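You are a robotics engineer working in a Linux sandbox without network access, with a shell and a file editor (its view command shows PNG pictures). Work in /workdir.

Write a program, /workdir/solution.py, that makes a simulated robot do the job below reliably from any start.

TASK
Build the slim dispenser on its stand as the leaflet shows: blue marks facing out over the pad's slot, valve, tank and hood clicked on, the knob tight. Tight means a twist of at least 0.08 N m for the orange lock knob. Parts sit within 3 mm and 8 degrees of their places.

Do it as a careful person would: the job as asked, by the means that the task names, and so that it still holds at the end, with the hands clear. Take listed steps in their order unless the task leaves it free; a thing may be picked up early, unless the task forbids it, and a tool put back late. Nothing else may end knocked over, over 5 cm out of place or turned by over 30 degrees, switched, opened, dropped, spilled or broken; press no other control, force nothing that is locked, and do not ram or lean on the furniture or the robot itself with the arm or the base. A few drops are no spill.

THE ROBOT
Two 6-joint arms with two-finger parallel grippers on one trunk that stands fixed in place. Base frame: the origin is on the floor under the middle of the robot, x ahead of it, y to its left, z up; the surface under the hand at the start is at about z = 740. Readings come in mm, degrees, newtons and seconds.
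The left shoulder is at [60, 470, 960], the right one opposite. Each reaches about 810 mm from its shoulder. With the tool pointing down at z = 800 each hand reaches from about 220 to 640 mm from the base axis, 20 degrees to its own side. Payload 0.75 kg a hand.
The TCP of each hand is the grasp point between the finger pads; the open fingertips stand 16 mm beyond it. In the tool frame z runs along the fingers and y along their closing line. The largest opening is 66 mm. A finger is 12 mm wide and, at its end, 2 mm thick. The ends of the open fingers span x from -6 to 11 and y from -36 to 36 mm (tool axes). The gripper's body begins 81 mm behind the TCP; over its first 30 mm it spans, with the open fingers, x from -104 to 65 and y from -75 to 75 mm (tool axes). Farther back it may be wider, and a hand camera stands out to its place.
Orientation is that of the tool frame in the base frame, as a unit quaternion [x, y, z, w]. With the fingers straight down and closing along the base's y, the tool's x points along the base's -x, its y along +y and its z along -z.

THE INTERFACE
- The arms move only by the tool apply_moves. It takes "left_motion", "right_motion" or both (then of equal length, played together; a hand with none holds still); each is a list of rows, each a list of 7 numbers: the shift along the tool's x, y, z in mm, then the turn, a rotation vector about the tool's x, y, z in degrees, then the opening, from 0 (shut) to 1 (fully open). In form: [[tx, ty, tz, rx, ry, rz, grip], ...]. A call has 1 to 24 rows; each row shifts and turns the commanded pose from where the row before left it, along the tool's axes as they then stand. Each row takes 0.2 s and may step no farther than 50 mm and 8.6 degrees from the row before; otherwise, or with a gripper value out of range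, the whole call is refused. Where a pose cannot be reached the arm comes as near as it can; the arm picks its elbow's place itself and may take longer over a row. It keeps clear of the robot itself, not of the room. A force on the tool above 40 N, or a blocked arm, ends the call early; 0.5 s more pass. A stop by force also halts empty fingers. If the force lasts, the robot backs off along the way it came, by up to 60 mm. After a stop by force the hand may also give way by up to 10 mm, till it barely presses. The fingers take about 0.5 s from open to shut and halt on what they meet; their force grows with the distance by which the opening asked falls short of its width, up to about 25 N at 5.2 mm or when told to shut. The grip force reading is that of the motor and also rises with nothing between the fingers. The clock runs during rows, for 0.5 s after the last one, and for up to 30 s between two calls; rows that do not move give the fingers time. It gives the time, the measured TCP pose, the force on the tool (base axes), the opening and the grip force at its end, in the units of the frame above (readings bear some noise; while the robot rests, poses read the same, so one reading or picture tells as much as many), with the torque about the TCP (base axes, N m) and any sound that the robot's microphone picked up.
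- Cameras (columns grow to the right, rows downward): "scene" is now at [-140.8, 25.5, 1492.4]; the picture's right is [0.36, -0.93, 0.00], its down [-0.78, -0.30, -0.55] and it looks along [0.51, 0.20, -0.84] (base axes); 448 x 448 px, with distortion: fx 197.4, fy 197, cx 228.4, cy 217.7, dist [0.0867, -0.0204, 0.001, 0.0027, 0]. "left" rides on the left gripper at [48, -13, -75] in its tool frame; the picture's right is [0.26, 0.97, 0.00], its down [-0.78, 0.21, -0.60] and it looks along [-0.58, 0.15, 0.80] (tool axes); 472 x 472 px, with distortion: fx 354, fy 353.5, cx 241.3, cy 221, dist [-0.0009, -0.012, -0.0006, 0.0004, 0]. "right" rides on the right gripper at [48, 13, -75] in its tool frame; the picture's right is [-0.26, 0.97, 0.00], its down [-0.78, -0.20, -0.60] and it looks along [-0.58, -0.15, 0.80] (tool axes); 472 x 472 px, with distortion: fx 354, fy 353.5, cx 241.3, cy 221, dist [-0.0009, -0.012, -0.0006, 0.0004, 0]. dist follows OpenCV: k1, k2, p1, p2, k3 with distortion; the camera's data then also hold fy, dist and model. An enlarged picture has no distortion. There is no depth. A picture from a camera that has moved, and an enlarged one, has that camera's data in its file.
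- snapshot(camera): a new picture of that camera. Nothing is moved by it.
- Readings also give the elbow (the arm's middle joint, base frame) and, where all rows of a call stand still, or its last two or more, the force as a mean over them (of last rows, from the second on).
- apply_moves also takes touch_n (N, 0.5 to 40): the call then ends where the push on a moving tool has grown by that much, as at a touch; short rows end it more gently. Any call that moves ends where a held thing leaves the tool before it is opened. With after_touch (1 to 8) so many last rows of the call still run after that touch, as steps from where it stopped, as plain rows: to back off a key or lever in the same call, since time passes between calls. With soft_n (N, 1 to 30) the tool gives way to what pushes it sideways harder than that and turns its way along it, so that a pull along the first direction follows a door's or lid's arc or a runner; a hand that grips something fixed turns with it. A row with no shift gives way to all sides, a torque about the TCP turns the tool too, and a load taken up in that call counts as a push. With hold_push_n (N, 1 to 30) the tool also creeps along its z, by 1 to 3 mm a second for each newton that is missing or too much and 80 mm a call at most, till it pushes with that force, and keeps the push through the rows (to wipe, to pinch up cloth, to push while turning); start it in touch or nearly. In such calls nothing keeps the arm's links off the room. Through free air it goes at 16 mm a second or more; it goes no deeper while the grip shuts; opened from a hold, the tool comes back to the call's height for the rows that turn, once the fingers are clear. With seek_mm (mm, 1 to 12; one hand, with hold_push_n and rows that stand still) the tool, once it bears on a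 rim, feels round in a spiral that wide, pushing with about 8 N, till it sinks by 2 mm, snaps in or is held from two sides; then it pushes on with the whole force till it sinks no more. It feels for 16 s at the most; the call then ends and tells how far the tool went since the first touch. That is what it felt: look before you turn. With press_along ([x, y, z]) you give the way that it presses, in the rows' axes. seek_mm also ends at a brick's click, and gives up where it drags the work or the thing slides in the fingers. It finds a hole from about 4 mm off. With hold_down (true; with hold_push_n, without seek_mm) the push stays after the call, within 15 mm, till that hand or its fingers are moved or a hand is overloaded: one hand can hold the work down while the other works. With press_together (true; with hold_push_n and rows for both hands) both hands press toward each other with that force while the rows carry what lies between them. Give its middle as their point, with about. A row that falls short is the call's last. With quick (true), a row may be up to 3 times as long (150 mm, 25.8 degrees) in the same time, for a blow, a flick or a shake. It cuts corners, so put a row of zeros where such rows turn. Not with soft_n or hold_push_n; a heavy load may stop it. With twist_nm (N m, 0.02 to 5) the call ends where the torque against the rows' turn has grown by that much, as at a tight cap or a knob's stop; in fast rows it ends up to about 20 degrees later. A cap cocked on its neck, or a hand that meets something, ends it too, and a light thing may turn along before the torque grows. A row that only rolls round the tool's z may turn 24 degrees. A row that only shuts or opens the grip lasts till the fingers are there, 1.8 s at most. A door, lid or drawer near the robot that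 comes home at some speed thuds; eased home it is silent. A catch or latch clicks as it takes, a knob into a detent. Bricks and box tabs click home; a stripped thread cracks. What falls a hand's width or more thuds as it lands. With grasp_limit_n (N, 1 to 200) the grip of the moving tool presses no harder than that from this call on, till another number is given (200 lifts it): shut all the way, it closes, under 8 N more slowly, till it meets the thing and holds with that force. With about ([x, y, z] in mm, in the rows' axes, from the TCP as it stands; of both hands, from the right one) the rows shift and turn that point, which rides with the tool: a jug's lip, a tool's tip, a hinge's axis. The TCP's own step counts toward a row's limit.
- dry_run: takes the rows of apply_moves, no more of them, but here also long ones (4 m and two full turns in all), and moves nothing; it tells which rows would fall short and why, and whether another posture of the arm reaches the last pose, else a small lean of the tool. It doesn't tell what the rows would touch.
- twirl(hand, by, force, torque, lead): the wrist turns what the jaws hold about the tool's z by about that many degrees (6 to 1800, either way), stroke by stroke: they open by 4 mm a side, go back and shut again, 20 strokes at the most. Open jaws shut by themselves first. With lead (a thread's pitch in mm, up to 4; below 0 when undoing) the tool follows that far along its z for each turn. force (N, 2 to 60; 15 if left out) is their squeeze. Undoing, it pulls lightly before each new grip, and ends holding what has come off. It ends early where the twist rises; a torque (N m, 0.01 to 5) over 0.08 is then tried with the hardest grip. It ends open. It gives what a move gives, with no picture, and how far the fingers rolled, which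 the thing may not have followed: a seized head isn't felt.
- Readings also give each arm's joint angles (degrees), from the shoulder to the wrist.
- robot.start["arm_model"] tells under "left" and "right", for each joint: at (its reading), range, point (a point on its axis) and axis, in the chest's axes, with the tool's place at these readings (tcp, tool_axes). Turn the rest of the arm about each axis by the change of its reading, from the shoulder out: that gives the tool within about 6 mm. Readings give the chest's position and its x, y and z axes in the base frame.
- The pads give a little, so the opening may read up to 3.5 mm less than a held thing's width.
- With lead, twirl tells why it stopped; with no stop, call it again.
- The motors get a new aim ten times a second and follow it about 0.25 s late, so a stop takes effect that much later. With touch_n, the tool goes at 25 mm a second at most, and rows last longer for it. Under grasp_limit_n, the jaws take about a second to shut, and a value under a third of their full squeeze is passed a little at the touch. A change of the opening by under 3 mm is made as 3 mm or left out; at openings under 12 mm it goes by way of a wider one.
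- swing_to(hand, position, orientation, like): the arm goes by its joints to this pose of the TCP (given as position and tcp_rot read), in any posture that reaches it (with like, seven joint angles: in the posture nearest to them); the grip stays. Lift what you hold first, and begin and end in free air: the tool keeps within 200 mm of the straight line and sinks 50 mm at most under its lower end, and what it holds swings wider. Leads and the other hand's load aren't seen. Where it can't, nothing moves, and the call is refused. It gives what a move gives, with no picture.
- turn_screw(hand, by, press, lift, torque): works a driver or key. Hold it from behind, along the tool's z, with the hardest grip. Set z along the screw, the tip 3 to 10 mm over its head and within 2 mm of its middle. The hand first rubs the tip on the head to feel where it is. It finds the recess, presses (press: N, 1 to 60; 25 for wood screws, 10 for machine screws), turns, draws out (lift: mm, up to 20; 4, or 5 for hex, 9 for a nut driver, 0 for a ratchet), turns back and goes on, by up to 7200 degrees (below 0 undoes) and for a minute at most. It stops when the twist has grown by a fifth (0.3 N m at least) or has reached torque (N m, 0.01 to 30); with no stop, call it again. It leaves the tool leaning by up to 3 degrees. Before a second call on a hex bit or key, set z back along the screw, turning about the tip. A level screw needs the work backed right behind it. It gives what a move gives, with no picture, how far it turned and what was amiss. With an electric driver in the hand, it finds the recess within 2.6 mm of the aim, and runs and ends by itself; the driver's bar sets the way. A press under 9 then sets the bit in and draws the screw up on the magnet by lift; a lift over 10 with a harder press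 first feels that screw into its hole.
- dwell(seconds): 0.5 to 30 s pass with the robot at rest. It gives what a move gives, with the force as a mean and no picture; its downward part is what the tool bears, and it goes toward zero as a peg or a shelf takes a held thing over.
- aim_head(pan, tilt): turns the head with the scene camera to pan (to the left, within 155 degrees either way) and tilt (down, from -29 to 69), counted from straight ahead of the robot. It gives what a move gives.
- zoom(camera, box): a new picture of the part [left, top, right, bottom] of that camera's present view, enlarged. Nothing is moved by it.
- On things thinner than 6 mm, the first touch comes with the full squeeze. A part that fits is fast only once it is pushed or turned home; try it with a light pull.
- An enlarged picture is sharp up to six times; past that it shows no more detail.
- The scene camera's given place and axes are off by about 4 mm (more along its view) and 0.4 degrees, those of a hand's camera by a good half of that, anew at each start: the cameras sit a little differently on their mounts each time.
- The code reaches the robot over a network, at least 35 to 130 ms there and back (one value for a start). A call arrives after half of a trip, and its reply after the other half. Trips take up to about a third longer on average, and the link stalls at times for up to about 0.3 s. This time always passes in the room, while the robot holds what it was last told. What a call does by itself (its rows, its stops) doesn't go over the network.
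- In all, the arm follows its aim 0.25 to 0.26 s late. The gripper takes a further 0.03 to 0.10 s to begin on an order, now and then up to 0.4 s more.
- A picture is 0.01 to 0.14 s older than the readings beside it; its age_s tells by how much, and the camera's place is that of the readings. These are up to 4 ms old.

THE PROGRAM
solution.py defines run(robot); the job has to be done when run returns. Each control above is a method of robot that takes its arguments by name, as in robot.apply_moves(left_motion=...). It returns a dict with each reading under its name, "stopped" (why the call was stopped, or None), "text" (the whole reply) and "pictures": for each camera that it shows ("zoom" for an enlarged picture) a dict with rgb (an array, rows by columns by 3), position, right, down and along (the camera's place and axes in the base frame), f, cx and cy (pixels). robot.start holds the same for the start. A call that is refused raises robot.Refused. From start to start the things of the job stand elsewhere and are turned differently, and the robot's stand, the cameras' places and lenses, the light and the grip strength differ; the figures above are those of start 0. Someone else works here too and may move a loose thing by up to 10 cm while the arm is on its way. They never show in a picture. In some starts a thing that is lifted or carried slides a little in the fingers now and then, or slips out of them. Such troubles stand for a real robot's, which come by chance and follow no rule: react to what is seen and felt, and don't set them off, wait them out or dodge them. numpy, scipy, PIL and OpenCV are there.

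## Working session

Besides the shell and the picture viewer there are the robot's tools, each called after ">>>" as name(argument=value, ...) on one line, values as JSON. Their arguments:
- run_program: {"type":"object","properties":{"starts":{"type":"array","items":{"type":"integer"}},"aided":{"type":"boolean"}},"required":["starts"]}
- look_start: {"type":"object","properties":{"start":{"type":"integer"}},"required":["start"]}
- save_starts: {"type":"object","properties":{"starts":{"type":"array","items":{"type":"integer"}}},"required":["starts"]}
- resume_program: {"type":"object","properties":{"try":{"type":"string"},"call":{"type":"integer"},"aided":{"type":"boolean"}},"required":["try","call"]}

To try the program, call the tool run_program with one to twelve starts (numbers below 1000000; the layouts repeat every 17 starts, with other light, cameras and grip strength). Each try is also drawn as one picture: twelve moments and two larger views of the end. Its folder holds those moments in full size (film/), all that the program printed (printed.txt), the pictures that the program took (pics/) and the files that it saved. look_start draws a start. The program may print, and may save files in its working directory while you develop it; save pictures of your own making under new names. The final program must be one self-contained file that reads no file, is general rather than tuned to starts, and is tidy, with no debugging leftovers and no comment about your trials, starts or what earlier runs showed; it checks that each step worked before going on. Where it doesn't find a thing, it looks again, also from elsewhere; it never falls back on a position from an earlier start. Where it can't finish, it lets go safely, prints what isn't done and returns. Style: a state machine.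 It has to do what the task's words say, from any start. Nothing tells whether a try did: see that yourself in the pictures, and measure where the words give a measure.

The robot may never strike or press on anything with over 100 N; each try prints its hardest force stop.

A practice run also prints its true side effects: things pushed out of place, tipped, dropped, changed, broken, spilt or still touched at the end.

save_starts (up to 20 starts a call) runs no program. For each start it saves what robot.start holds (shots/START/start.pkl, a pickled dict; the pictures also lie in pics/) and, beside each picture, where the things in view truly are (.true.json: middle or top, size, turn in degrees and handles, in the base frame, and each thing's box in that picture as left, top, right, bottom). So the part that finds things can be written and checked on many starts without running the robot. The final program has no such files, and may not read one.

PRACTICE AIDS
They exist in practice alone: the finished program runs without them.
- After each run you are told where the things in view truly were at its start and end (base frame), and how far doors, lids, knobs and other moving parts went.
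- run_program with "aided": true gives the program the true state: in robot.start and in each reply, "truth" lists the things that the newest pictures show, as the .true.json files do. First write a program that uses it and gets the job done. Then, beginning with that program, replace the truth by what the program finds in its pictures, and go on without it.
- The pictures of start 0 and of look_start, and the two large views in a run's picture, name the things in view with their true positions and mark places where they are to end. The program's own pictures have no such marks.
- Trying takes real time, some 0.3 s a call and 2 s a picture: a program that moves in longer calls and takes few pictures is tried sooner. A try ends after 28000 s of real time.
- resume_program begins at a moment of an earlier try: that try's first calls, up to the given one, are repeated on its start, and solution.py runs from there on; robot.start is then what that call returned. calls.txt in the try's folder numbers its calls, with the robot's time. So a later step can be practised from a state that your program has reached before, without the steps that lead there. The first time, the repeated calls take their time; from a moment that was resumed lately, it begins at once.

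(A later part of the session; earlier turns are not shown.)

```bash
cd /workdir && cat src/k_build.py
```

```text
# --------------------------------------------------------------------------- the job

SUPPORT = dict(nozzle='stand', pump='nozzle', valve='pump', tank='stand', pad='stand', strainer='tank', hood='tank', knob='hood')
RIM = dict(PASSING, tank=9, hood=6)     # how far above its seat a part meets the rim that it goes into or over
INSIDE = dict(                          # and from where on it is caught there, so that pulling it back could undo the stack
    nozzle=15, pump=4.5, valve=4.5, tank=4.5, pad=8, strainer=20, hood=3.3, knob=8)
PROUD = dict(valve=1.5, tank=1.5, hood=1.5, knob=6.2)   # and how far it rests till it is clicked or screwed on
SETTLING = dict(strainer=0, knob=1)     # N; these go down by themselves, and a push would only rock the stack
CLICKS = ('valve', 'tank', 'hood')
TOPS = dict(                            # the opening and the height at which the fingertips press on a part
    nozzle=(17, 40), pump=(19, 36), valve=(0, 19), tank=(36, 152), pad=(0, 63), strainer=(31, 37), hood=(40, 24))
BASE = np.array(list(product((-48, 33), (-28, 28), (29, 52))))          # the regions that are watched while a part goes on
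TOP = np.array(list(product((-33, 33), (-28, 28), (160, 187))))
TWIST = 0.14                            # N m; what the knob needs, with a margin for the reading
PATIENCE = 10                           # setbacks with one part before giving up


class Builder:
    """The state machine. Each state is a method that returns the next one."""

    def __init__(self, robot):
        self.world, self.refusal = World(robot), robot.Refused
        self.link, self.todo = self.world.link, list(PARTS)
        self.move = self.hand = self.part = self.shun = self.arc = self.trouble = None
        self.setbacks = self.pecks = self.presses = self.unheard = self.unseen = self.vain = 0
        self.heights, self.twists, self.drag, self.showings = [], [], None, {}

    def run(self):
        state = self.wake
        while state:
            try:
                state = state()
            except (Setback, self.refusal) as trouble:
                self.setbacks, self.trouble = self.setbacks + 1, trouble
                state = self.recover if self.setbacks < PATIENCE + 4 else self.let_go if state != self.let_go else None
        print('Not fitted: %s; %s.' % (', '.join(self.todo), self.trouble) if self.todo else 'The dispenser is built.')

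    # ----------------------------------------------------------------------- finding and choosing

    def wake(self):
        for hand in self.world.hands:
            self.world.gauge(hand)
        return self.survey

    def survey(self):
        world = self.world
        for hand in world.hands:
            world.park(hand)
        view = world.panorama()
        self.take_stock(view)
        if not self.todo or self.setbacks >= PATIENCE:
            return None
        world.search(view, self.todo, self.part if self.part and self.part.name == self.todo[0] else None)
        due = world.things[self.todo[0]]
        if self.vain > 1:
            due.found, self.vain = False, 0
        return self.plan if due.found else self.scout

    def take_stock(self, view):
        """Puts the parts that are no longer on their seats back on the list, going by how well each first showed there."""
        things = self.world.things
        for part in [things[name] for name in reversed(PARTS) if name not in self.todo]:
            seen = self.world.observe(view, part)
            if seen is not None:
                first = self.showings.setdefault(part.name, part.scores[view.frame])
                part.found = seen or part.scores[view.frame] >= 0.6 * first
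        self.todo = [name for name in PARTS if name in self.todo or not things[name].found]

    def scout(self):
        """Looks for the next part with the hands' cameras, on its seat and from over several places of the bench."""
        world = self.world
        due = world.things[self.todo[0]]
        places = [(x, y, TABLE) for x, y in ((380, -170), (350, 60), (380, 300), (620, 320), (560, 110), (590, -150))]
        for place in [apply(world.stand.pose @ due.kind.seat, due.shape.middle)] * world.stand.found + places:
            hand = world.hands[int(place[1] < 0)]
            T = vantage(world, hand, np.array([place]), leans=(0, 12), distances=(330, 400))
            if T is not None:
                hand.arm.set_opening(WIDEST)
                world.travel(hand, T)
                if world.stand.found and hand.lens.covers(world.stand.corners):
                    world.look(hand.lens, [world.stand])
                hand.drift()
                world.search(hand.lens.view(), [due.name], due)
                due.found = due.found and world.credible(hand.lens, due)
                world.park(hand)
            if due.found:
                return self.plan
        raise Setback('the %s is nowhere to be seen' % due.name)

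    def plan(self):
        """Chooses the next move: of the next part, or else of a later one that is in its way."""
        world = self.world
        part = self.part = world.things[self.todo[0]]
        if self.mounted() and (self.presses < 4 or part.kind in (HOOD, KNOB)):      # pulling these would undo the stack
            return self.wind if part.kind is KNOB and not self.tight() else self.press
        self.shun, self.pecks, self.presses, self.heights, self.twists = None, 0, 0, [], []
        self.move = Planner(world, part, self.setbacks).first_move()
        for other in sorted(self.near(part, 120), key=lambda thing: np.linalg.norm(thing.middle - part.middle)):
            if self.move is None and other.name in self.todo and Planner(world, part, without=[other]).first_move():
                self.shun = part.middle
                self.move = Planner(world, other, self.setbacks, shun=self.shun).first_move()
        self.move = self.move or best_shove(world, part, self.setbacks)
        if self.move is None:
            part.found = False
            raise Setback('no hand can take the %s' % part.name)
        self.hand, self.part = self.move.hand, self.move.part
        return self.approach

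    def near(self, part, reach):
        return [thing for thing in self.world.known([part]) if thing.name not in ('leaflet', 'neighbour')
                and np.linalg.norm(thing.middle - part.middle) < reach + thing.shape.radius]

    # ----------------------------------------------------------------------- picking up

    def gripping(self):
        """The tool's pose for the planned grip, as the part lies now."""
        return self.part.pose @ self.move.grip.pose

    def confirm(self, others=()):
        """Measures the part with the hand that is about to take it."""
        part = self.part
        part.found = bool(self.world.look(self.hand.lens, [part, *others], part.corners))
        self.vain = 0 if part.found else self.vain + 1
        if not part.found or max(gap(part.pose, self.move.start)) > 30:
            raise Setback('the %s is not where it was' % part.name)

    def approach(self):
        self.hand.arm.set_opening(self.move.grip.opening)
        self.world.travel(self.hand, backed(self.gripping(), STANDOFF))
        self.part.loosen(lying_cover(2.0, 2.0), self.part.middle)
        self.confirm(self.near(self.part, 50))
        return self.shove if len(self.move.path) else self.grasp

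    def shove(self):
        """Pushes a part that no hand can take to where one can."""
        hand, part = self.hand, self.part
        hand.arm.set_opening(0)
        hand.glide(backed(self.gripping(), 40))
        if self.world.look(hand.lens, [part]) is False:
            raise Setback('the %s is not where it was' % part.name)
        hand.glide(self.gripping(), 8)
        hand.arm.touching, path = True, part.pose @ self.move.path
        part.found, self.setbacks = False, self.setbacks + 1
        hand.follow([T for a, b in zip(path, path[1:]) for T in line(a, b, 6)] + [path[-2]])
        hand.withdraw()
        return self.survey

    def grasp(self):
        hand, part = self.hand, self.part
        hand.glide(backed(self.gripping(), 35))
        for back in (14, 3):
            self.confirm()
            hand.steer(backed(self.gripping(), back))
        self.confirm()
        for _ in range(3):
            hand.creep(self.gripping())
            if np.linalg.norm(hand.miss(self.gripping())) < 1.2:
                break
        hand.arm.touching = True
        hand.arm.set_opening(0, grasp_limit_n=200)
        if hand.empty or abs(hand.width - self.move.grip.width + 1.3) > 3:
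            raise Setback('the fingers missed the %s' % part.name)
        hand.drift()
        hand.held, hand.held_width, self.unseen = part, hand.width, 0
        part.hang_on(hand.tool)
        self.inspect()
        return self.lift

    def inspect(self):
        """Measures how the part sits in the fingers."""
        hand, part = self.hand, self.part
        for mm, degrees in ((1.0, 2.0), (4.0, 8.0)):
            part.loosen(spread(mm, degrees), apply(hand.pose, TIP))
            if self.world.look(hand.lens, [part]) is not False:
                self.unseen = 0
                return
        self.unseen += 1
        raise Setback('the %s does not show in the fingers' % part.name)

    def lift(self):
        """Lifts the part till it is clear of everything."""
        world, hand = self.world, self.hand
        for mm in (rise(world, self.part), 30, 30, 30, 30, 30):
            if hand.arm.touching or (world.room(hand) < 10 and hand.posture(raised(hand.pose, mm)) is not None):
                hand.glide(raised(hand.pose, mm), 7)
                hand.arm.touching = False
        if self.unseen < 2:
            self.inspect()
        return self.carry

    # ----------------------------------------------------------------------- putting in place

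    def support(self):
        return self.world.things[SUPPORT[self.part.name]]

    def unsupported(self):
        """Whether the top of the stack has been missed in several views."""
        return self.support().kind in (TANK, HOOD) and self.support().name not in self.todo and self.support().misses > 2

    def seat(self):
        """Where the part belongs, going by the thing that it goes on."""
        return self.support().pose @ inv(self.support().kind.seat) @ self.part.kind.seat

    def offset(self):
        """How far the part is to the side of its seat and above it, in mm, and how far it is turned from it."""
        error, turns = inv(self.seat()) @ self.part.pose, self.part.kind.turns
        turned = min(gap(error, spin(z=a))[1] for a in turns) if turns else angle(error[:3, 2], UP)
        return np.hypot(error[0, 3], error[1, 3]), error[2, 3], turned

    def mounted(self):
        aside, height, turned = self.offset()
        return aside < 3.5 and turned < 9 and -4 < height < INSIDE[self.part.name] + 0.7

    def placing(self, height=0.0):
        """The tool's pose that holds the part so high over its goal. After misses, the aim circles round the seat."""
        under = self.support() if self.move.seats else self.world.stand
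        dither = turn(UP * 137 * self.pecks)[0] * np.clip(0.25 * (self.pecks - 2), 0, 0.9)
        return pose(dither + UP * height) @ under.pose @ inv(under.kind.seat) @ self.move.goal @ inv(self.part.local)

    def foot(self):
        return self.part.local[:3, 3]

    def miss(self, height=0.0):
        """From so high over its goal to where the foot of the part is."""
        return self.hand.miss(self.placing(height), self.foot())

    def carry(self):
        """Brings the part over its goal. One that has slid out of measure is put down, to be taken anew."""
        world, hand, part = self.world, self.hand, self.part
        askew = self.unseen > 1
        aside = askew or self.setbacks >= PATIENCE or self.unsupported()
        move = (Planner(world, part, shun=world.stand.middle if aside else self.shun).first_move()
                or Planner(world, part, shun=world.stand.middle, anywhere=True).first_move())
        if move is None:
            raise Setback('there is no place for the %s' % part.name)
        self.move = move
        if askew:
            world.travel(hand, self.placing(LIFT + 15 + TABLE - apply(self.placing(), hand.load())[:, 2].min()))
            return self.set_down
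        world.travel(hand, self.placing(PASSING[part.name] + 30 if move.seats else LIFT), self.inspect if part.kind is TANK else None)
        self.inspect()
        if not move.seats:
            hand.glide(self.placing(12), 6)
            return self.set_down
        joint = apply(self.seat(), part.shape.points[::3] * (1, 1, 0) + UP * (RIM[part.name] + 2))
        self.watch()
        T = vantage(world, world.other(hand), joint, unit(joint.mean(0) - hand.camera.pose[:3, 3]), [part])
        if T is not None:
            world.travel(world.other(hand), T)
        return self.align

    def watch(self):
        """Measures the part against what it goes on, with each camera that has them in sight, and gives what each one
        tells. Where a camera misses it, the part or the arm is not where it seems, and it looks again with more doubt."""
        world, part = self.world, self.part
        site = np.r_[part.corners, apply(world.stand.pose, BASE if part.kind.seat[2, 3] < 100 else TOP)]
        things = list(dict.fromkeys([part, self.support(), world.stand] + [world.things['tank']] * (part.kind is PAD)))
        before, seen = part.pose, []
        if part.name in MARKS and part.sure < 1:
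            world.look(world.head, [part])
        if part.kind is HOOD:
            world.look(world.head, things, np.r_[site, self.support().corners])
        for hand in (self.hand, world.other(self.hand)):
            if hand.lens.covers(part.corners) and gap(hand.camera.pose, part.pose)[0] < 450:
                seen.append(world.look(hand.lens, things, site))
                if seen[-1] is False:
                    frame, doubt = (self.hand.tool, spread(5.0, 1.0)) if self.hand.held else (part, spread(3.0, 4.0))
                    frame.loosen(doubt, part.middle)
                    seen[-1] = world.look(hand.lens, things, site)
        if gap(before, part.pose)[1] > 90:
            raise Setback('the %s faces the wrong way' % part.name)
        return seen

    def align(self):
        """Brings the part down to just over the rim, in line with it. The hood has next to no play."""
        hand, name = self.hand, self.part.name
        rim = RIM[name]
        for height in sorted({PASSING[name] + 17, rim + 17, rim + 10}, reverse=True):
            if height < self.miss()[2] + 2:
                if False in self.watch() and not self.pecks and self.setbacks < 3:
                    raise Setback('the cameras disagree about the %s' % name)
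                hand.steer(self.placing(height), self.foot())
        for _ in range(3):
            self.watch()
            error = twist_between(hand.pose, self.placing())[3:]
            if np.linalg.norm(error) < 1.5 and (name != 'hood' or abs(error[2]) < 0.4):
                break
            hand.glide(self.placing(rim + 8), 6)
        if self.unsupported():
            raise Setback('the %s is not on its seat' % self.support().name)
        hand.creep(self.placing(rim + 4), self.foot())
        self.watch()
        for _ in range(4):
            miss = self.miss(rim)
            if np.hypot(miss[0], miss[1]) < 0.7:
                break
            hand.creep(self.placing(rim + max(miss[2] - 0.5, 2)), self.foot())
        return self.insert

    def set_down(self):
        self.hand.descend(self.placing(), self.foot())
        return self.release

    def insert(self):
        """Lowers the part onto its seat. Where it lands on the rim instead, it is lifted off for another go."""
        hand, name = self.hand, self.part.name
        before, proud = self.miss()[2], PROUD.get(name, 0)
        for _ in range(3):
            hand.descend(self.placing(proud), self.foot(), RIM[name] - proud)
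            if not proud + 2.5 < self.miss()[2] < RIM[name] - 1:
                break
        hand.bear((SETTLING.get(name, 4),))
        self.support().loosen(spread(0.3, 0.1), self.support().middle)
        self.inspect()
        self.watch()
        _, height, turned = self.offset()
        sinking = proud + 2.5 < height < min(before, RIM[name]) - 1.5
        if height < INSIDE[name] and turned < (4 if name == 'hood' else 8) and not sinking:
            return self.click if name in CLICKS else self.release
        hand.bear((0,))
        if sinking:
            return self.insert
        hand.creep(self.placing(max(RIM[name] + 5, height + 4)), self.foot())
        hand.arm.touching = False
        self.pecks += 1
        if self.pecks % (8 if name == 'hood' else 4) == 0:
            self.support().loosen(spread(2.0, 0.5), self.support().middle)
            self.part.sure = 0.0
            raise Setback('the %s does not go in' % name)
        return self.align

    def click(self):
        self.hand.bear((10, 16, 22), self.latched)
        self.hand.bear((0,))
        return self.release

    def release(self):
        hand, part = self.hand, self.part
        hand.held = None
        part.hang_on(self.world.stand)
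        hand.arm.set_opening(hand.held_width + 14)
        hand.withdraw(10 * (part.pose[2, 2] > 0.9))
        if not self.move.seats:
            part.loosen(spread(1.5, 2.0), part.middle)
        return self.verify if self.move.seats else self.survey

    # ----------------------------------------------------------------------- making fast

    def latched(self):
        """Whether as many catches were heard to hold as there should be by now."""
        wanted = sum(name not in self.todo[1:] for name in CLICKS)
        return self.link.snaps - self.link.pops + self.unheard >= wanted

    def reach_top(self, thing, height, opening):
        """Brings the handiest hand near to the top of a part that sits in its place."""
        world, point = self.world, apply(thing.pose, UP * height)
        hand, self.arc = widest_arc(world, thing, point, opening)
        self.hand = hand
        world.park(world.other(hand))
        hand.arm.set_opening(opening)
        world.travel(hand, backed(pose(point) @ self.arc[len(self.arc) // 2], 45))
        self.review()

    def review(self):
        """Measures the part anew where it sits."""
        for thing, doubt in ((self.support(), spread(0.5, 0.2)), (self.part, spread(1.5, 1.5))):
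            if thing is not self.world.stand:
                thing.loosen(doubt, thing.middle)
        self.part.found = any(self.watch())
        if not self.part.found or not self.mounted():
            raise Setback('the %s is not on its seat' % self.part.name)

    def press(self):
        """Presses the part home with the fingertips, and all that lies under it. The catches do not take under a
        push on the knob, so the fingertips go on the hood to both sides of it. A loose part is also set upright."""
        thing = self.support() if self.part.kind is KNOB else self.part
        opening, height = TOPS[thing.name]
        self.presses += 1
        self.reach_top(thing, height, opening)
        hand, T = self.hand, self.arc[len(self.arc) // 2]
        edge = TIP + (5 * (T[2, 0] < -0.1), 0, 0)

        def touching(above):
            return pose(apply(thing.pose, UP * height) + UP * above - apply(T, edge)) @ T

        hand.glide(touching(10), 8)
        self.watch()
        hand.creep(touching(4), edge)
        hand.descend(touching(0), edge)
        if thing.name in CLICKS:
            hand.bear((6, 11, 16, 21, 26)[:3 + self.presses], self.latched)
        else:
            hand.bear((3,))
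            hand.creep(pose((apply(self.seat(), UP * height) - apply(thing.pose, UP * height)) * (1, 1, 0)) @ hand.pose)
            hand.bear((8,))
        hand.bear((3,))
        hand.withdraw(15)
        return self.verify

    def around(self, i, sunk=0.0):
        """A pose of the arc round the knob. Leaning fingers reach a little past its axis, so as not to slide off."""
        ahead = self.arc[i][:3, 2] * (1, 1, 0)
        return pose(apply(self.part.pose, UP * (4 + 3 * np.linalg.norm(ahead) - sunk)) + 5 * ahead) @ self.arc[i]

    def stroke(self, stops, grip):
        """Turns the knob along the arc with a grip of so many N. Gives the mean of the twists read at the stops after
        the first, or None where the fingers lost hold."""
        hand, first, twists = self.hand, stops[0], []
        here = min(range(len(self.arc)), key=lambda i: gap(self.arc[i], hand.pose)[1])
        hand.follow([self.around(i) for i in [*range(here, first, -1), first]])
        self.review()
        for _ in range(2):
            if np.linalg.norm(hand.miss(self.around(first))) > 0.6:
                hand.creep(self.around(first))
        hand.arm.touching = True
        if grip:
            hand.arm.set_opening(0, grasp_limit_n=grip)
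        for start, end in zip(stops, stops[1:]):
            if hand.arm.follow([hand.as_read(self.around(i, (i - first) / (stops[-1] - first))) for i in range(start + 1, end + 1)]):
                hand.arm.set_opening(42)
                hand.withdraw()
                return None
            twists.append(hand.twist_about(self.part.middle))
        hand.arm.set_opening(42)
        hand.arm.touching = False
        return np.mean(twists)

    def tight(self):
        return sum(twist > TWIST for twist in self.twists) >= 2

    def wind(self):
        """Brings the open fingers round the knob."""
        self.reach_top(self.part, 6, 42)
        self.hand.glide(self.around(len(self.arc) // 2), 8)
        self.drag = None
        return self.run_down

    def run_down(self):
        """Runs the knob down its thread, with a grip so light that it hardly rocks the stack."""
        stalled = len(self.heights) > 3 and self.heights[-4] - 0.3 < self.heights[-1] < 3
        if stalled or len(self.heights) * len(self.arc) > 700:
            return self.tighten
        held = self.stroke((0, len(self.arc) - 1), 1.5) is not None
        self.heights.append(self.offset()[1])
        return self.run_down if held else self.wind

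    def tighten(self):
        """Turns the knob on in short, firm strokes, which slip when it is tight. The twist on it is what the arm
        reads beyond its own drag, as felt with open fingers."""
        stops = np.unique(np.clip(len(self.arc) // 2 + np.array([-5, 0, 2, 4]), 0, len(self.arc) - 1))
        if self.drag is None:
            self.drag = self.stroke(stops, 0)
            return self.wind if self.drag is None else self.tighten
        if len(self.twists) > 60:
            raise Setback('the knob does not get tight')
        twist = self.stroke(stops, min(10 + 2.5 * sum(twist > TWIST / 3 for twist in self.twists), 24))
        self.twists.append(0.0 if twist is None else twist - self.drag)
        if twist is None:
            return self.wind
        if not self.tight():
            return self.tighten
        self.hand.withdraw()
        return self.verify

    def verify(self):
        """Goes on to the next part only when this one is seen to be home and heard to be fast."""
        part = self.part
        self.review()
        if part.kind is KNOB and not self.tight():
            return self.wind
        (_, height, turned), fast = self.offset(), self.latched() or part.name not in PROUD
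        if self.presses < 4 and not (fast and (height < 1.3 and turned < 3.5 or part.kind is KNOB or self.presses > 1)):
            return self.press
        if height > 2.5 + (part.kind is KNOB) or not (fast or self.setbacks > 2):
            raise Setback('the %s does not go home' % part.name)
        if part.name in PROUD:
            self.unheard = sum(name not in self.todo[1:] for name in CLICKS) - self.link.snaps + self.link.pops
        part.put(self.world.stand.pose @ part.kind.seat, spread(0.4, 0.3), self.world.stand)
        self.todo.remove(part.name)
        self.showings.pop(part.name, None)
        self.setbacks = self.presses = 0
        return self.survey

    # ----------------------------------------------------------------------- setbacks

    def recover(self):
        """Carries on with a part that is still in the fingers; else backs the hands off and looks at everything anew."""
        world = self.world
        for hand in world.hands:
            if hand.slipped:
                self.link.call('dwell', seconds=1)
                hand.held_width, hand.held.misses, self.unseen = hand.width, 1, 2
                if hand.empty:
                    hand.held.found, hand.held = False, None
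            if hand.held:
                world.park(world.other(hand))
                return self.release if self.move.seats and self.mounted() else self.lift
            if hand.arm.touching or world.room(hand) < 10:
                hand.arm.set_opening(hand.width + 14)
                hand.withdraw()
        return self.survey

    def let_go(self):
        """The last resort: lowers a part that is still in the fingers till it bears on something, and lets go."""
        for hand in self.world.hands:
            part, hand.held = hand.held, None
            if part:
                hand.descend(raised(hand.pose, TABLE - apply(part.pose, part.shape.points)[:, 2].min()), TIP)
            if hand.arm.touching:
                hand.arm.set_opening(hand.width + 14)
                hand.withdraw()
        return None


def run(robot):
    Builder(robot).run()
```

```bash
cd /workdir && cat hook.py; cat off.py; grep -n "valve" runs/066_start100/log.txt | head -30 | cut -c1-220
```

```text
# ---- development hook
import time as _time, os as _os, traceback as _tb
from PIL import Image as _Image
np.set_printoptions(suppress=True, precision=1, linewidth=200)
_LOG = open('log.txt', 'w'); _N = [0]; _B = [None]; _SH = []; _SB = []
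def log(*a):
    print(*a, file=_LOG, flush=True)
def _rel(th):
    w = _B[0].world
    if th.name not in PARTS or not w.stand.found: return ''
    E = inv(w.stand.pose @ th.kind.seat) @ th.pose
    s = f' seat{E[:3,3]} {turn_of(E)}' if np.linalg.norm(E[:3, 3]) < 100 else f' at{th.middle}'
    if isinstance(th.parent, Frame) and any(th.parent is h.tool for h in w.hands) and _B[0].move:
        G = th.local @ _B[0].move.grip.pose
        s += f' inhand{apply(G, TIP) - TIP} {turn_of(G)}'
    return s
_match = World.match
def _m(self, view, frame, shape, blockers, *doubt):
    T0 = frame.pose; fit = _match(self, view, frame, shape, blockers, *doubt)
    view.items = getattr(view, 'items', []) + [(shape, fit.pose, blockers, fit.likeness)]
    view.note = f'{getattr(frame, "name", "fingers")} s={fit.likeness:.2f} p={fit.paint:.2f} v={fit.share_seen:.2f} d={change(shape, T0, fit.pose)}'
    if not hasattr(frame, 'name'): log('     ', view.note)
    return fit
World.match = _m
_obs = World.observe
def _o(self, view, th):
    view.note = th.name; r = _obs(self, view, th); log('     ', getattr(view, 'n', ''), r, view.note, _rel(th)); return r
World.observe = _o
def _flush():
    while _SH:
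        view = _SH.pop(0); sc = 1.0 if view.size[0] < 600 else 0.7
        im = cv2.resize(np.clip(255 * (view.rgb / 255.) ** 0.75, 0, 255).astype(np.uint8), None, fx=sc, fy=sc)
        for uv, score in getattr(view, 'dots', []):
            for u, v in (uv + .5) * sc - .5: cv2.circle(im, (int(u * 16), int(v * 16)), 9, (0, 255, 0) if score > SEEN else (255, 0, 255), -1, cv2.LINE_AA, 4)
        if view.who != 'scene': im = np.ascontiguousarray(im[::-1, ::-1])
        cv2.putText(im, f'{view.n} {view.who[0]} {view.state}', (4, 16), 0, .55, (255, 255, 0), 1, cv2.LINE_AA)
        _Image.fromarray(im).save(f'v{view.n:03d}.jpg', quality=88)
_m2 = World.match
def _m3(self, view, frame, shape, blockers, *doubt):
    fit = _m2(self, view, frame, shape, blockers, *doubt)
    view.dots = getattr(view, 'dots', []) + [(Trace(view, shape, fit.pose, blockers, 5.0).uv, fit.likeness)]
    return fit
World.match = _m3
_adopt = World.adopt
def _ad(self, view, thing, fit, *a):
    if fit: view.dots = getattr(view, 'dots', []) + [(Trace(view, thing.shape, fit.pose, (), 5.0).uv, merit(fit) - FOUND + SEEN)]
    r = _adopt(self, view, thing, fit, *a); log('      seek', thing.name, r, fit and (round(merit(fit), 2), apply(fit.pose, thing.shape.middle), fit.pose[:3, 2])); return r
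World.adopt = _ad
def _tag(view, who):
    _flush(); _N[0] += 1; view.n, view.who, view.state = _N[0], who, _B[0].now; _SH.append(view); return view
_view = Lens.view
Lens.view = lambda self, *a, **k: _tag(_view(self, *a, **k), self.name)
_pano = World.panorama
World.panorama = lambda self, *a, **k: _tag(_pano(self, *a, **k), 'scene')
def _hoodrel():
    b = _B[0]
    if b.now not in ('align', 'insert') or b.part.name != 'hood': return ''
    E = inv(b.seat()) @ b.part.pose
    return f'HOOD {E[0,3]:.2f} {E[1,3]:.2f} {E[2,3]:.2f} {wrap(heading(E[:3,0]), 180):.2f}'
_call = Link.call; _C = [0]
def _c(self, control, **k):
    r = _call(self, control, **k); _C[0] += 1
    side = 'left' if 'left_motion' in k else 'right' if 'right_motion' in k else None
    if side:
        arm = next(h.arm for h in _B[0].world.hands if h.side == side)
        snd = [l for l in r['text'].split('\n') if l.startswith(('sound', 'heard')) or 'click' in l or 'thud' in l or 'crack' in l]
        log(f"  t{r['t']:.0f} {side[0]}{len(k[side + '_motion'])} at{arm.read[:3,3]} lag{twist_between(arm.read, arm.aim)} F{arm.force} w{arm.width}", f'M{arm.reading("moment")[2]:.2f}' if _B[0].now in ('run_down', 'tighten') else '', {a: b for a, b in k.items() if 'motion' not in a} or '', r['stopped'] or '', *snd, _hoodrel())
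    return r
Link.call = _c
def _wrap(name):
    f = getattr(Builder, name)
    def g(self):
        self.now = name; m = self.move; self.__dict__.pop('wake', None)
        if name not in ('wake', 'grasp', 'lift', 'click', 'release') and not (name == 'run_down' and len(self.heights) % 4): _save(self, name)
        log(name.upper(), *((m.part.name, m.hand.side, m.grip.width, round(angle((m.start @ m.grip.pose)[:3,2], -UP)), round(m.cost, 1), 'seat' if m.seats else 'shove' if len(m.path) else f'aside{m.goal[:3,3]}') if m and name in ('approach', 'align', 'set_down') else (self.part.name, np.array(self.offset()), self.link.snaps, self.link.pops) if name in ('run_down', 'press', 'verify', 'release', 'insert', 'click') else (np.array(self.offset()), self.drag, np.round(self.twists[-1:], 2).tolist()) if name == 'tighten' else ()), f'cpu{_time.process_time():.0f} #{_CALLS[0]}')
        try: return f(self)
        except (Setback, self.refusal) as e: log('SETBACK', e); _SB.append(f'{name}:{str(e)[:60]}'); raise
    g.__name__ = name
    setattr(Builder, name, g)
for _n in [n for n in 'wake survey scout plan approach shove grasp lift carry align insert click wind run_down tighten set_down release verify press recover let_go'.split() if hasattr(Builder, n)]: _wrap(_n)
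import pickle as _pk
_REC = []; _Z = [0]
_zoom = Link.zoom
_TR = {}
def _truth(r):
    for l in r['text'].split('\n'):
        if l.startswith('heard'): log('   ZOOM', l)
    t = r.get('truth') or []
    t = t.get('things', []) if isinstance(t, dict) else t
    out = ''
    for th in t:
        for key in ('body', 'hood', 'knob', 'valve'):
            if key in th['name'] and 'centre' in th:
                v = (*map(int, th['centre']), th.get('tilt'), *([int(th['yaw'])] if key == 'knob' else []))
                if _TR.get(key) != v: _TR[key] = v; out += f' {key}{v}'
    if out: log('   TRUE', out)
def _z(self, camera, box):
    _Z[0] += 1; r = self.robot.zoom(camera=camera, box=[int(round(v)) for v in box]); _truth(r); return r['pictures']['zoom']
Link.zoom = _z
_m4 = World.match
def _m5(self, view, frame, shape, blockers, *doubt):
    fit = _m4(self, view, frame, shape, blockers, *doubt)
    if getattr(view, 'who', 'scene') != 'scene' and hasattr(frame, 'name'):
        names = {id(t.shape): n for n, t in self.things.items()}; names[id(BODY_SHAPE)] = 'BODY'; names[id(LIMB_SHAPE)] = 'LIMB'
        names.update({id(finger_shape(h.width)): h.width for h in self.hands})
        _REC.append(dict(z=_Z[0] - 1, n=view.n, name=frame.name, camera=view.camera, T=fit.pose, like=fit.likeness, seen=fit.share_seen, state=view.state, blockers=[(names[id(s)], T) for s, T in blockers]))
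    return fit
World.match = _m5
def main(b): b.run()

class _Stop(BaseException): pass
def until(b, name, part):
    f = getattr(Builder, name)
    def g(self):
        if self.todo[0] == part and (name != 'release' or self.move.seats): raise _Stop
        return f(self)
    setattr(Builder, name, g)
    try: b.run()
    except _Stop: pass
    setattr(Builder, name, f)
_cm = World.check_way
def _cm2(self, view, th, bl, fit):
    T = th.pose; _cm(self, view, th, bl, fit)
    if gap(T, th.pose)[1] > 90: log('      FLIPPED', th.name)
World.check_way = _cm2

_rm = World.rematch
def _rm2(self, view, th, bl, fit):
    note, dots = view.note, list(view.dots); r = _rm(self, view, th, bl, fit)
    if r is fit: view.note, view.dots = note + ' (rematched)', dots
    else: log('      SLID', th.name, round(fit.likeness, 2), round(r.likeness, 2), change(th.shape, fit.pose, r.pose)); _SB.append(f'slid {th.name} {fit.likeness:.2f}>{r.likeness:.2f} {np.linalg.norm(change(th.shape, fit.pose, r.pose)[:3]):.0f}mm')
    return r
World.rematch = _rm2

# ---- checkpoints for resume_program
_CALLS = [0]
class _Counting:
    def __init__(self, robot): self._r = robot
    def __getattr__(self, n):
        v = getattr(self._r, n)
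        if n in ('start', 'Refused') or not callable(v): return v
        def f(*a, **k):
            _CALLS[0] += 1; return v(*a, **k)
        return f
def _shared():
    d = {'K' + n: k for n, k in dict(FIXTURES, **PARTS, neighbour=NEIGHBOUR).items()}
    d.update({'S' + n[1:]: k.shape for n, k in list(d.items())})
    d.update({'C' + n: c for n, c in globals().items() if isinstance(c, type)})
    return d
def _save(b, state):
    ids = {id(v): k for k, v in _shared().items()}
    ids[id(b.world.link.robot)] = 'robot'; ids[id(b.refusal)] = 'refusal'; ids[id(b.link.reading)] = 'reading'
    class P(_pk.Pickler):
        def persistent_id(self, o): return ids.get(id(o))
        def reducer_override(self, o):
            if 'C' + type(o).__name__ in ids.values() and not isinstance(o, (type, BaseException)):
                return object.__new__, (type(o),), {k: v for k, v in o.__dict__.items() if k not in ('solved', 'trouble')}
            return NotImplemented
    _os.makedirs('ck', exist_ok=True)
    with open(f'ck/{_CALLS[0]:04d}_{state}_{b.todo[0] if b.todo else ""}.pkl', 'wb') as f: P(f).dump(b)
    _pk.dump({k: v for k, v in b.link.reading.items() if k != 'pictures'}, open(f.name.replace('ck/', 'ck/r'), 'wb'))
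def load(robot, run, call):
    import glob
    name = sorted(glob.glob(f'/workdir/runs/{run}*/ck/{call:04d}_*'), key=_os.path.getmtime)[-1]
    d = dict(_shared(), robot=robot, refusal=robot.Refused, reading=None)
    class U(_pk.Unpickler):
        def persistent_load(self, k): return d[k]
    b = U(open(name, 'rb')).load(); b.trouble = None; b.__dict__.setdefault('unseen', 0); b.__dict__.setdefault('vain', 0); b.__dict__.setdefault('showings', {}); [h.__dict__.setdefault('landed', np.eye(4)) for h in b.world.hands]; b.move and b.move.__dict__.setdefault('path', ()); [t.__dict__.setdefault(k, 0) for t in b.world.things.values() for k in ('misses',)]; [t.__dict__.setdefault('sure', float(getattr(t, 'marked', 0))) for t in b.world.things.values()]; [t.__dict__.setdefault('scores', {}) for t in b.world.things.values()]; _CALLS[0] = call
    b.link.reading = robot.start if 'left_position' in robot.start else robot.dwell(seconds=0.5)
    for h in b.world.hands: h.arm.solved = (None, None)
    return b, name.split('/')[-1][5:].rsplit('_', 1)[0]
RESUME = None
def run(robot):
    robot = _Counting(robot)
    if RESUME:
        b, state = load(robot, *RESUME); _B[0] = b; log('RESUMED', state)
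        b.wake = getattr(b, state)
    else:
        b = _B[0] = Builder(robot)
    b.now = ''
    try: main(b)
    except Exception as e: log(_tb.format_exc()); print('EXC', repr(e)[:200])
    print('snaps', b.link.snaps, 'pops', b.link.pops, 'unheard', b.unheard, 'twists', np.round(b.twists, 2).tolist()[-6:], 'strokes', len(b.heights), len(b.twists))
    if _SB: print('SETBACKS', *_SB, sep=' | ')
    _flush(); _pk.dump(_REC, open('fits.pkl', 'wb'))
def tru(b, keys=('body','hood','knob')):
    t = b.link.reading.get('truth') or []
    t = t.get('things', []) if isinstance(t, dict) else t
    return ' '.join(f"{k}:{th['centre'][0]:.0f},{th['centre'][1]:.0f},{th['centre'][2]:.0f}/{th['yaw']:.0f}/{th['tilt']}" for k in keys for th in t if k in th['name'])
"""offline access to checkpoints: b = ck('037_start4', call)"""
import os,glob,sys
_src=''.join(open(f).read() for f in sorted(glob.glob('/workdir/src/*.py')))+open('/workdir/hook.py').read().replace("open('log.txt', 'w')","sys.stdout")
exec(compile(_src,'all','exec'))
class _R:
    Refused=RuntimeError
def ck(run, call):
    name=sorted(glob.glob(f'/workdir/runs/{run}*/ck/{call:04d}_*'),key=os.path.getmtime)[-1]
    r=_R(); r.start=_pk.load(open(name.replace('/ck/','/ck/r'),'rb')) if os.path.exists(name.replace('/ck/','/ck/r')) else None
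    d=dict(_shared(),robot=r,refusal=r.Refused,reading=None)
    class U(_pk.Unpickler):
        def persistent_load(self,k): return d[k]
    b=U(open(name,'rb')).load(); _B[0]=b; b.link.reading=r.start
    for h in b.world.hands: h.arm.solved=(b.link.reading, h.home) if r.start is None else (None,None)
    return b
import json
def pic(run,n):
    f=glob.glob(f'/workdir/runs/{run}*/pics/{n:03d}_*.png')[0]; d=json.load(open(f[:-3]+'json'))
    d['rgb']=np.array(_Image.open(f).convert('RGB')); return d
def pano(b,run,n): return View(joined([pic(run,k) for k in range(n,n+6)]),b.world.head.frame)
_Image.Image.save0=_Image.Image.save
def zpic(run,call):
    """the picture of the first zoom after that call"""
    d=glob.glob(f'/workdir/runs/{run}*')[0]
    k=sum('zoom' in l for l in open(d+'/calls.txt').read().split('\n')[:call])
    return pic(run,sorted(int(f.split('/')[-1].split('_')[0]) for f in glob.glob(d+'/pics/*_zoom.png'))[k])
3:   TRUE  valve(375, -200, 776, 0) body(332, 41, 768, 90) hood(663, 275, 757, 0) knob(453, 245, 747, 0, -69)
19:      5 False valve s=0.12 p=0.19 v=1.00 d=[-0.1 -0.1 -0.1  0.  -0.2  0. ]  at[370.7 -96.8 775.5]
25:      seek valve False None
109:      seek valve False None
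200:      seek valve False None
205:      seek valve False None
210:      seek valve False None
215:      seek valve False None
220:      seek valve False None
225:      seek valve False None
230:      seek valve False None
235:      seek valve False None
237:SETBACK the valve is nowhere to be seen
247:      seek valve False None
252:      seek valve False None
256:      seek valve False None
261:      seek valve False (0.0, array([ 361.7, -240.8,  749.5]), array([0., 0., 1.]))
266:      seek valve False None
271:      seek valve False None
276:      seek valve False None
281:      seek valve False None
283:SETBACK the valve is nowhere to be seen
293:      seek valve False None
298:      seek valve False None
302:      seek valve False None
307:      seek valve False (np.float32(0.12), array([ 364.8, -277.2,  749.5]), array([-0.,  0.,  1.]))
312:      seek valve False None
317:      seek valve False None
322:      seek valve False None
327:      seek valve False None
```

```bash
cd /workdir && sed -n 1,30p runs/066_start100/log.txt | cut -c1-200; sed -n 190,236p runs/066_start100/log.txt | cut -c1-200; cat vs.py; python vs.py 066_start100 5 && cp /tmp/a.png /tmp/b.png
```

```text
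WAKE cpu1 #0
  t1 l1 at[398.9 120.4 967.3] lag[ 0.2 -0.1  0.  -0.  -0.1 -0. ] F[-0.8  0.9  0.3] w59.9    
   TRUE  valve(375, -200, 776, 0) body(332, 41, 768, 90) hood(663, 275, 757, 0) knob(453, 245, 747, 0, -69)
      fingers s=0.86 p=0.99 v=0.91 d=[-1.7 -3.5 -1.2  0.   0.  -0.2]
  t2 l1 at[398.6 120.7 967.4] lag[ 0.5 -0.4 -0.1 -0.1 -0.2 -0. ] F[-1.3  0.5  0.6] w24.0    
      fingers s=0.91 p=0.98 v=0.92 d=[ 0.1 -0.  -0.2  0.1 -0.1  0.1]
  t4 r1 at[ 261.3 -124.2 1086.6] lag[ 0.4  0.5  0.   0.2 -0.2  0. ] F[-0.7 -0.5  0. ] w59.9    
      fingers s=0.84 p=1.00 v=0.91 d=[ 0.7  0.6  0.1 -0.2  0.1  0.3]
  t5 r1 at[ 261.9 -124.5 1086.8] lag[-0.2  0.8 -0.2  0.2  0.  -0. ] F[-1.6 -0.2 -0.1] w24.0    
      fingers s=0.89 p=1.00 v=0.90 d=[ 0.1  0.1 -0.2 -0.2 -0.1 -0.1]
SURVEY cpu2 #8
  t9 l14 at[ 291.4  469.6 1049.8] lag[-0.8  1.4  1.1  1.  -0.2 -0. ] F[ 2.3 -0.5  0.3] w24.0    
  t12 r13 at[ 291.2 -469.1 1048.3] lag[ 0.  -1.4  2.6 -0.8 -0.7  0.1] F[ 1.8 -0.5  0.4] w24.0    
      seek stand True (0.64, array([468.8,  46.4, 766. ]), array([ 0., -0.,  1.]))
      seek rack True (0.72, array([ 370.5, -146.7,  757.2]), array([-0., -0.,  1.]))
      seek holder True (0.76, array([ 480.3, -101.4,  750.3]), array([0., 0., 1.]))
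      5 True pad s=0.91 p=1.00 v=0.77 d=[ 0.3  0.1 -0.1  0.3  0.1  0.2]  at[ 480.9 -101.3  775.5]
      5 True pump s=0.67 p=1.00 v=1.00 d=[ 0.1 -0.  -0.   0.   0.  -0. ]  at[ 370.8 -146.8  784. ]
      5 False valve s=0.12 p=0.19 v=1.00 d=[-0.1 -0.1 -0.1  0.  -0.2  0. ]  at[370.7 -96.8 775.5]
      seek tank True (0.83, array([327.7,  43.5, 768. ]), array([0.5, 0.9, 0. ]))
      seek hood True (0.86, array([657.1, 279.1, 757. ]), array([0., 0., 1.]))
      seek strainer True (0.85, array([363.8, 199.2, 758.5]), array([0., 0., 1.]))
      seek nozzle True (np.float32(0.73), array([414.8, -92.4, 760. ]), array([ 0., -0.,  1.]))
      seek knob True (0.79, array([446.9, 248.7, 747. ]), array([ 0., -0.,  1.]))
      seek valve False None
PLAN cpu9 #18
APPROACH nozzle right 24 35 0.6 seat cpu9 #18
  t22 r1 at[ 290.2 -469.4 1047.7] lag[ 1.  -1.1  3.2 -0.9 -0.3 -0. ] F[ 1.2 -0.2  0.3] w42.1    
  t27 r19 at[363.1 -75.8 855.2] lag[ 0.6  1.2 -1.4  0.3 -0.3  0. ] F[-0.3 -1.9 -0.4] w42.1    
      6 True holder s=0.76 p=0.84 v=0.69 d=[-2.9  6.3 -5.3  0.4  1.3  2.1] 
SURVEY cpu33 #118
  t137 l24 at[ 297.1  473.7 1054.9] lag[-1.2  2.4  2.5  1.4  0.4  0.8] F[1.5 0.1 0.1] w24.0    
  t142 r22 at[ 297.9 -469.7 1051.6] lag[-0.9 -0.1  2.5 -0.7  0.  -0.1] F[1.2 1.5 0.1] w40.5    
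      49 True pump s=0.64 p=1.00 v=1.00 d=[-0.1 -0.8 -0.2  0.1 -0.  -0. ]  seat[-0.1 -0.4 -0.1] [ 0. -0. -0.]
      49 None nozzle  seat[-0.3 -0.4 -0.6] [ 0.2 -0.1 -0.1]
      49 True tank s=0.85 p=0.99 v=1.00 d=[ 0.1  0.1 -0.   0.1 -0.4  0.1]  at[326.6  41.  768. ]
      49 True hood s=0.87 p=1.00 v=1.00 d=[ 0.3  0.1 -0.4 -0.1  0.2 -0. ]  at[658.7 275.6 757. ]
      49 True pad s=0.88 p=1.00 v=0.77 d=[-0.1  0.1 -0.1  0.   0.1  0. ]  at[ 479.3 -104.6  775.7]
      49 True strainer s=0.85 p=1.00 v=1.00 d=[ 0.1  0.1 -0.2 -0.1  0.1  0.6]  at[364.6 196.7 758.5]
      49 True knob s=0.78 p=1.00 v=1.00 d=[-0.  -0.  -0.  -0.   0.   0.3]  at[447.7 245.8 747. ]
      seek valve False None
SCOUT cpu35 #126
  t145 l1 at[ 295.9  474.6 1054.3] lag[-0.   1.5  3.1  1.1  0.1  0.4] F[ 1.1 -0.2  0.3] w65.9    
  t149 l14 at[ 380.8   99.9 1054.4] lag[ 4.  -1.8 -1.1 -0.3  0.1  0.2] F[-2.6  2.5 -1.7] w65.9    
      50 True stand s=0.74 p=0.92 v=0.82 d=[ 2.9  3.  -6.4  1.1 -0.1 -1. ] 
      seek valve False None
  t153 l14 at[ 296.9  471.5 1055. ] lag[-1.1  1.6  0.9  0.9  0.2  0.2] F[2.2 0.3 1.3] w65.9    
  t154 r1 at[ 295.  -469.8 1051.1] lag[ 2.  -0.   3.  -0.8 -0.5 -0.1] F[ 0.4  0.  -0.1] w65.9    
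  t157 r11 at[ 339.  -253.2  965.1] lag[ 2.9  2.6  1.2 -0.3 -0.4  0.4] F[-2.3 -0.2  0.3] w65.9    
      52 True stand s=0.73 p=0.94 v=0.89 d=[-0.8  3.2  1.   0.1 -0.1  0.2] 
      seek valve False None
  t161 r11 at[ 299.2 -467.7 1053.8] lag[ 1.7 -1.6  5.  -1.  -0.8 -0.9] F[ 0.   0.7 -1. ] w65.9    
  t162 l1 at[ 295.1  472.2 1054.3] lag[0.7 0.9 1.6 1.3 0.2 0.1] F[ 1.1 -0.5 -0.4] w65.9    
  t167 l21 at[406.7 151.3 959. ] lag[ 0.2 -4.  -2.7  0.1  0.1 -0.5] F[-3.2  2.2 -1. ] w65.9    
      54 True stand s=0.75 p=0.97 v=0.85 d=[-0.4  1.  -1.4  0.6 -0.2 -0.4] 
      seek valve False None
  t172 l19 at[ 298.1  471.1 1053.4] lag[-3.1  1.7  1.4  1.2  0.   0.7] F[ 1.6 -1.   0.9] w65.9    
  t173 l1 at[ 297.3  471.2 1053.4] lag[-2.3  1.6  1.4  1.2  0.   0.7] F[2.  0.1 0. ] w65.9    
  t178 l20 at[415.4 400.5 959.6] lag[ 2.2 -2.7  0.7  0.7 -0.4 -0.7] F[-2.1  0.2  0.1] w65.9    
      56 True stand s=0.76 p=0.96 v=0.48 d=[-1.6  1.6  3.6  0.2 -0.3 -0.3] 
      seek valve False None
  t183 l18 at[ 296.8  472.7 1054.7] lag[-2.1  0.8  1.8  1.3  0.3  1.1] F[ 1.9 -1.3  0. ] w65.9    
  t184 l1 at[ 296.4  472.8 1054.8] lag[-1.7  0.7  1.7  1.3  0.3  0.8] F[ 2.8 -0.9  1.7] w65.9    
  t186 l9 at[554.9 398.1 959.1] lag[ 2.7 -2.   0.4  0.7 -0.7 -0.7] F[-4.1  0.8 -1.4] w65.9    
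      58 None stand 
      seek valve False None
  t189 l9 at[ 297.8  473.4 1054.8] lag[-2.3  1.4  2.4  1.1  0.4  0.9] F[1.6 0.1 1.5] w65.9    
  t190 l1 at[ 296.9  473.7 1054.6] lag[-1.4  1.1  2.6  1.1  0.3  0.8] F[3.1 0.4 0.9] w65.9    
  t193 l12 at[503.1 194.4 958.8] lag[ 2.3 -1.9 -1.   0.  -0.5 -0.5] F[-2.9  1.6 -0.4] w65.9    
      60 True stand s=0.71 p=0.97 v=0.72 d=[ 0.8 -1.  -0.5  0.3 -0.2 -0.4] 
      seek valve False None
  t197 l12 at[ 298.6  471.4 1055.2] lag[-2.9  3.1  1.3  1.1  0.4  0.9] F[ 1.  -0.7  0.6] w65.9    
  t198 r1 at[ 299.  -468.9 1056.8] lag[ 1.9 -0.4  2.  -1.  -0.5 -0.4] F[ 0.3  0.5 -0.5] w65.9    
  t201 r14 at[ 488.8 -153.4  960.4] lag[ 4.2  2.3  0.8 -0.1 -0.9 -0.2] F[-2.9 -2.7 -0.8] w65.9    
      62 None stand 
      seek valve False None
  t205 r14 at[ 300.  -466.2 1055.2] lag[-0.4 -2.9  1.3 -1.  -0.2 -0.1] F[ 1.7  0.  -0.2] w65.9    
"""vs.py [run] n n n-m ... : sheet of overlay pictures"""
import sys,glob,numpy as np
from PIL import Image
a=sys.argv[1:]; run=sorted(glob.glob('runs/*'))[-1]; cols=4; size=None
if not a[0].replace('-','').isdigit() or a[0].startswith('0'): run=sorted(glob.glob('runs/'+a.pop(0)+'*'))[-1]
ns=[]
for x in a:
    if x.startswith('c'): cols=int(x[1:])
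    elif x.startswith('s'): size=int(x[1:])
    else: ns+=list(range(int(x.split('-')[0]),int(x.split('-')[-1])+1))
ims=[Image.open(f'{run}/v{n:03d}.jpg') for n in ns]
size=size or (400 if len(ims)>4 else 472 if len(ims)>1 else max(ims[0].size))
for i in ims: i.thumbnail((size,size))
cols=min(cols,len(ims)); h=max(i.size[1] for i in ims); W=Image.new('RGB',(size*cols,h*((len(ims)+cols-1)//cols)))
for k,i in enumerate(ims): W.paste(i,(k%cols*size,k//cols*h))
W.save('/tmp/a.png')
```

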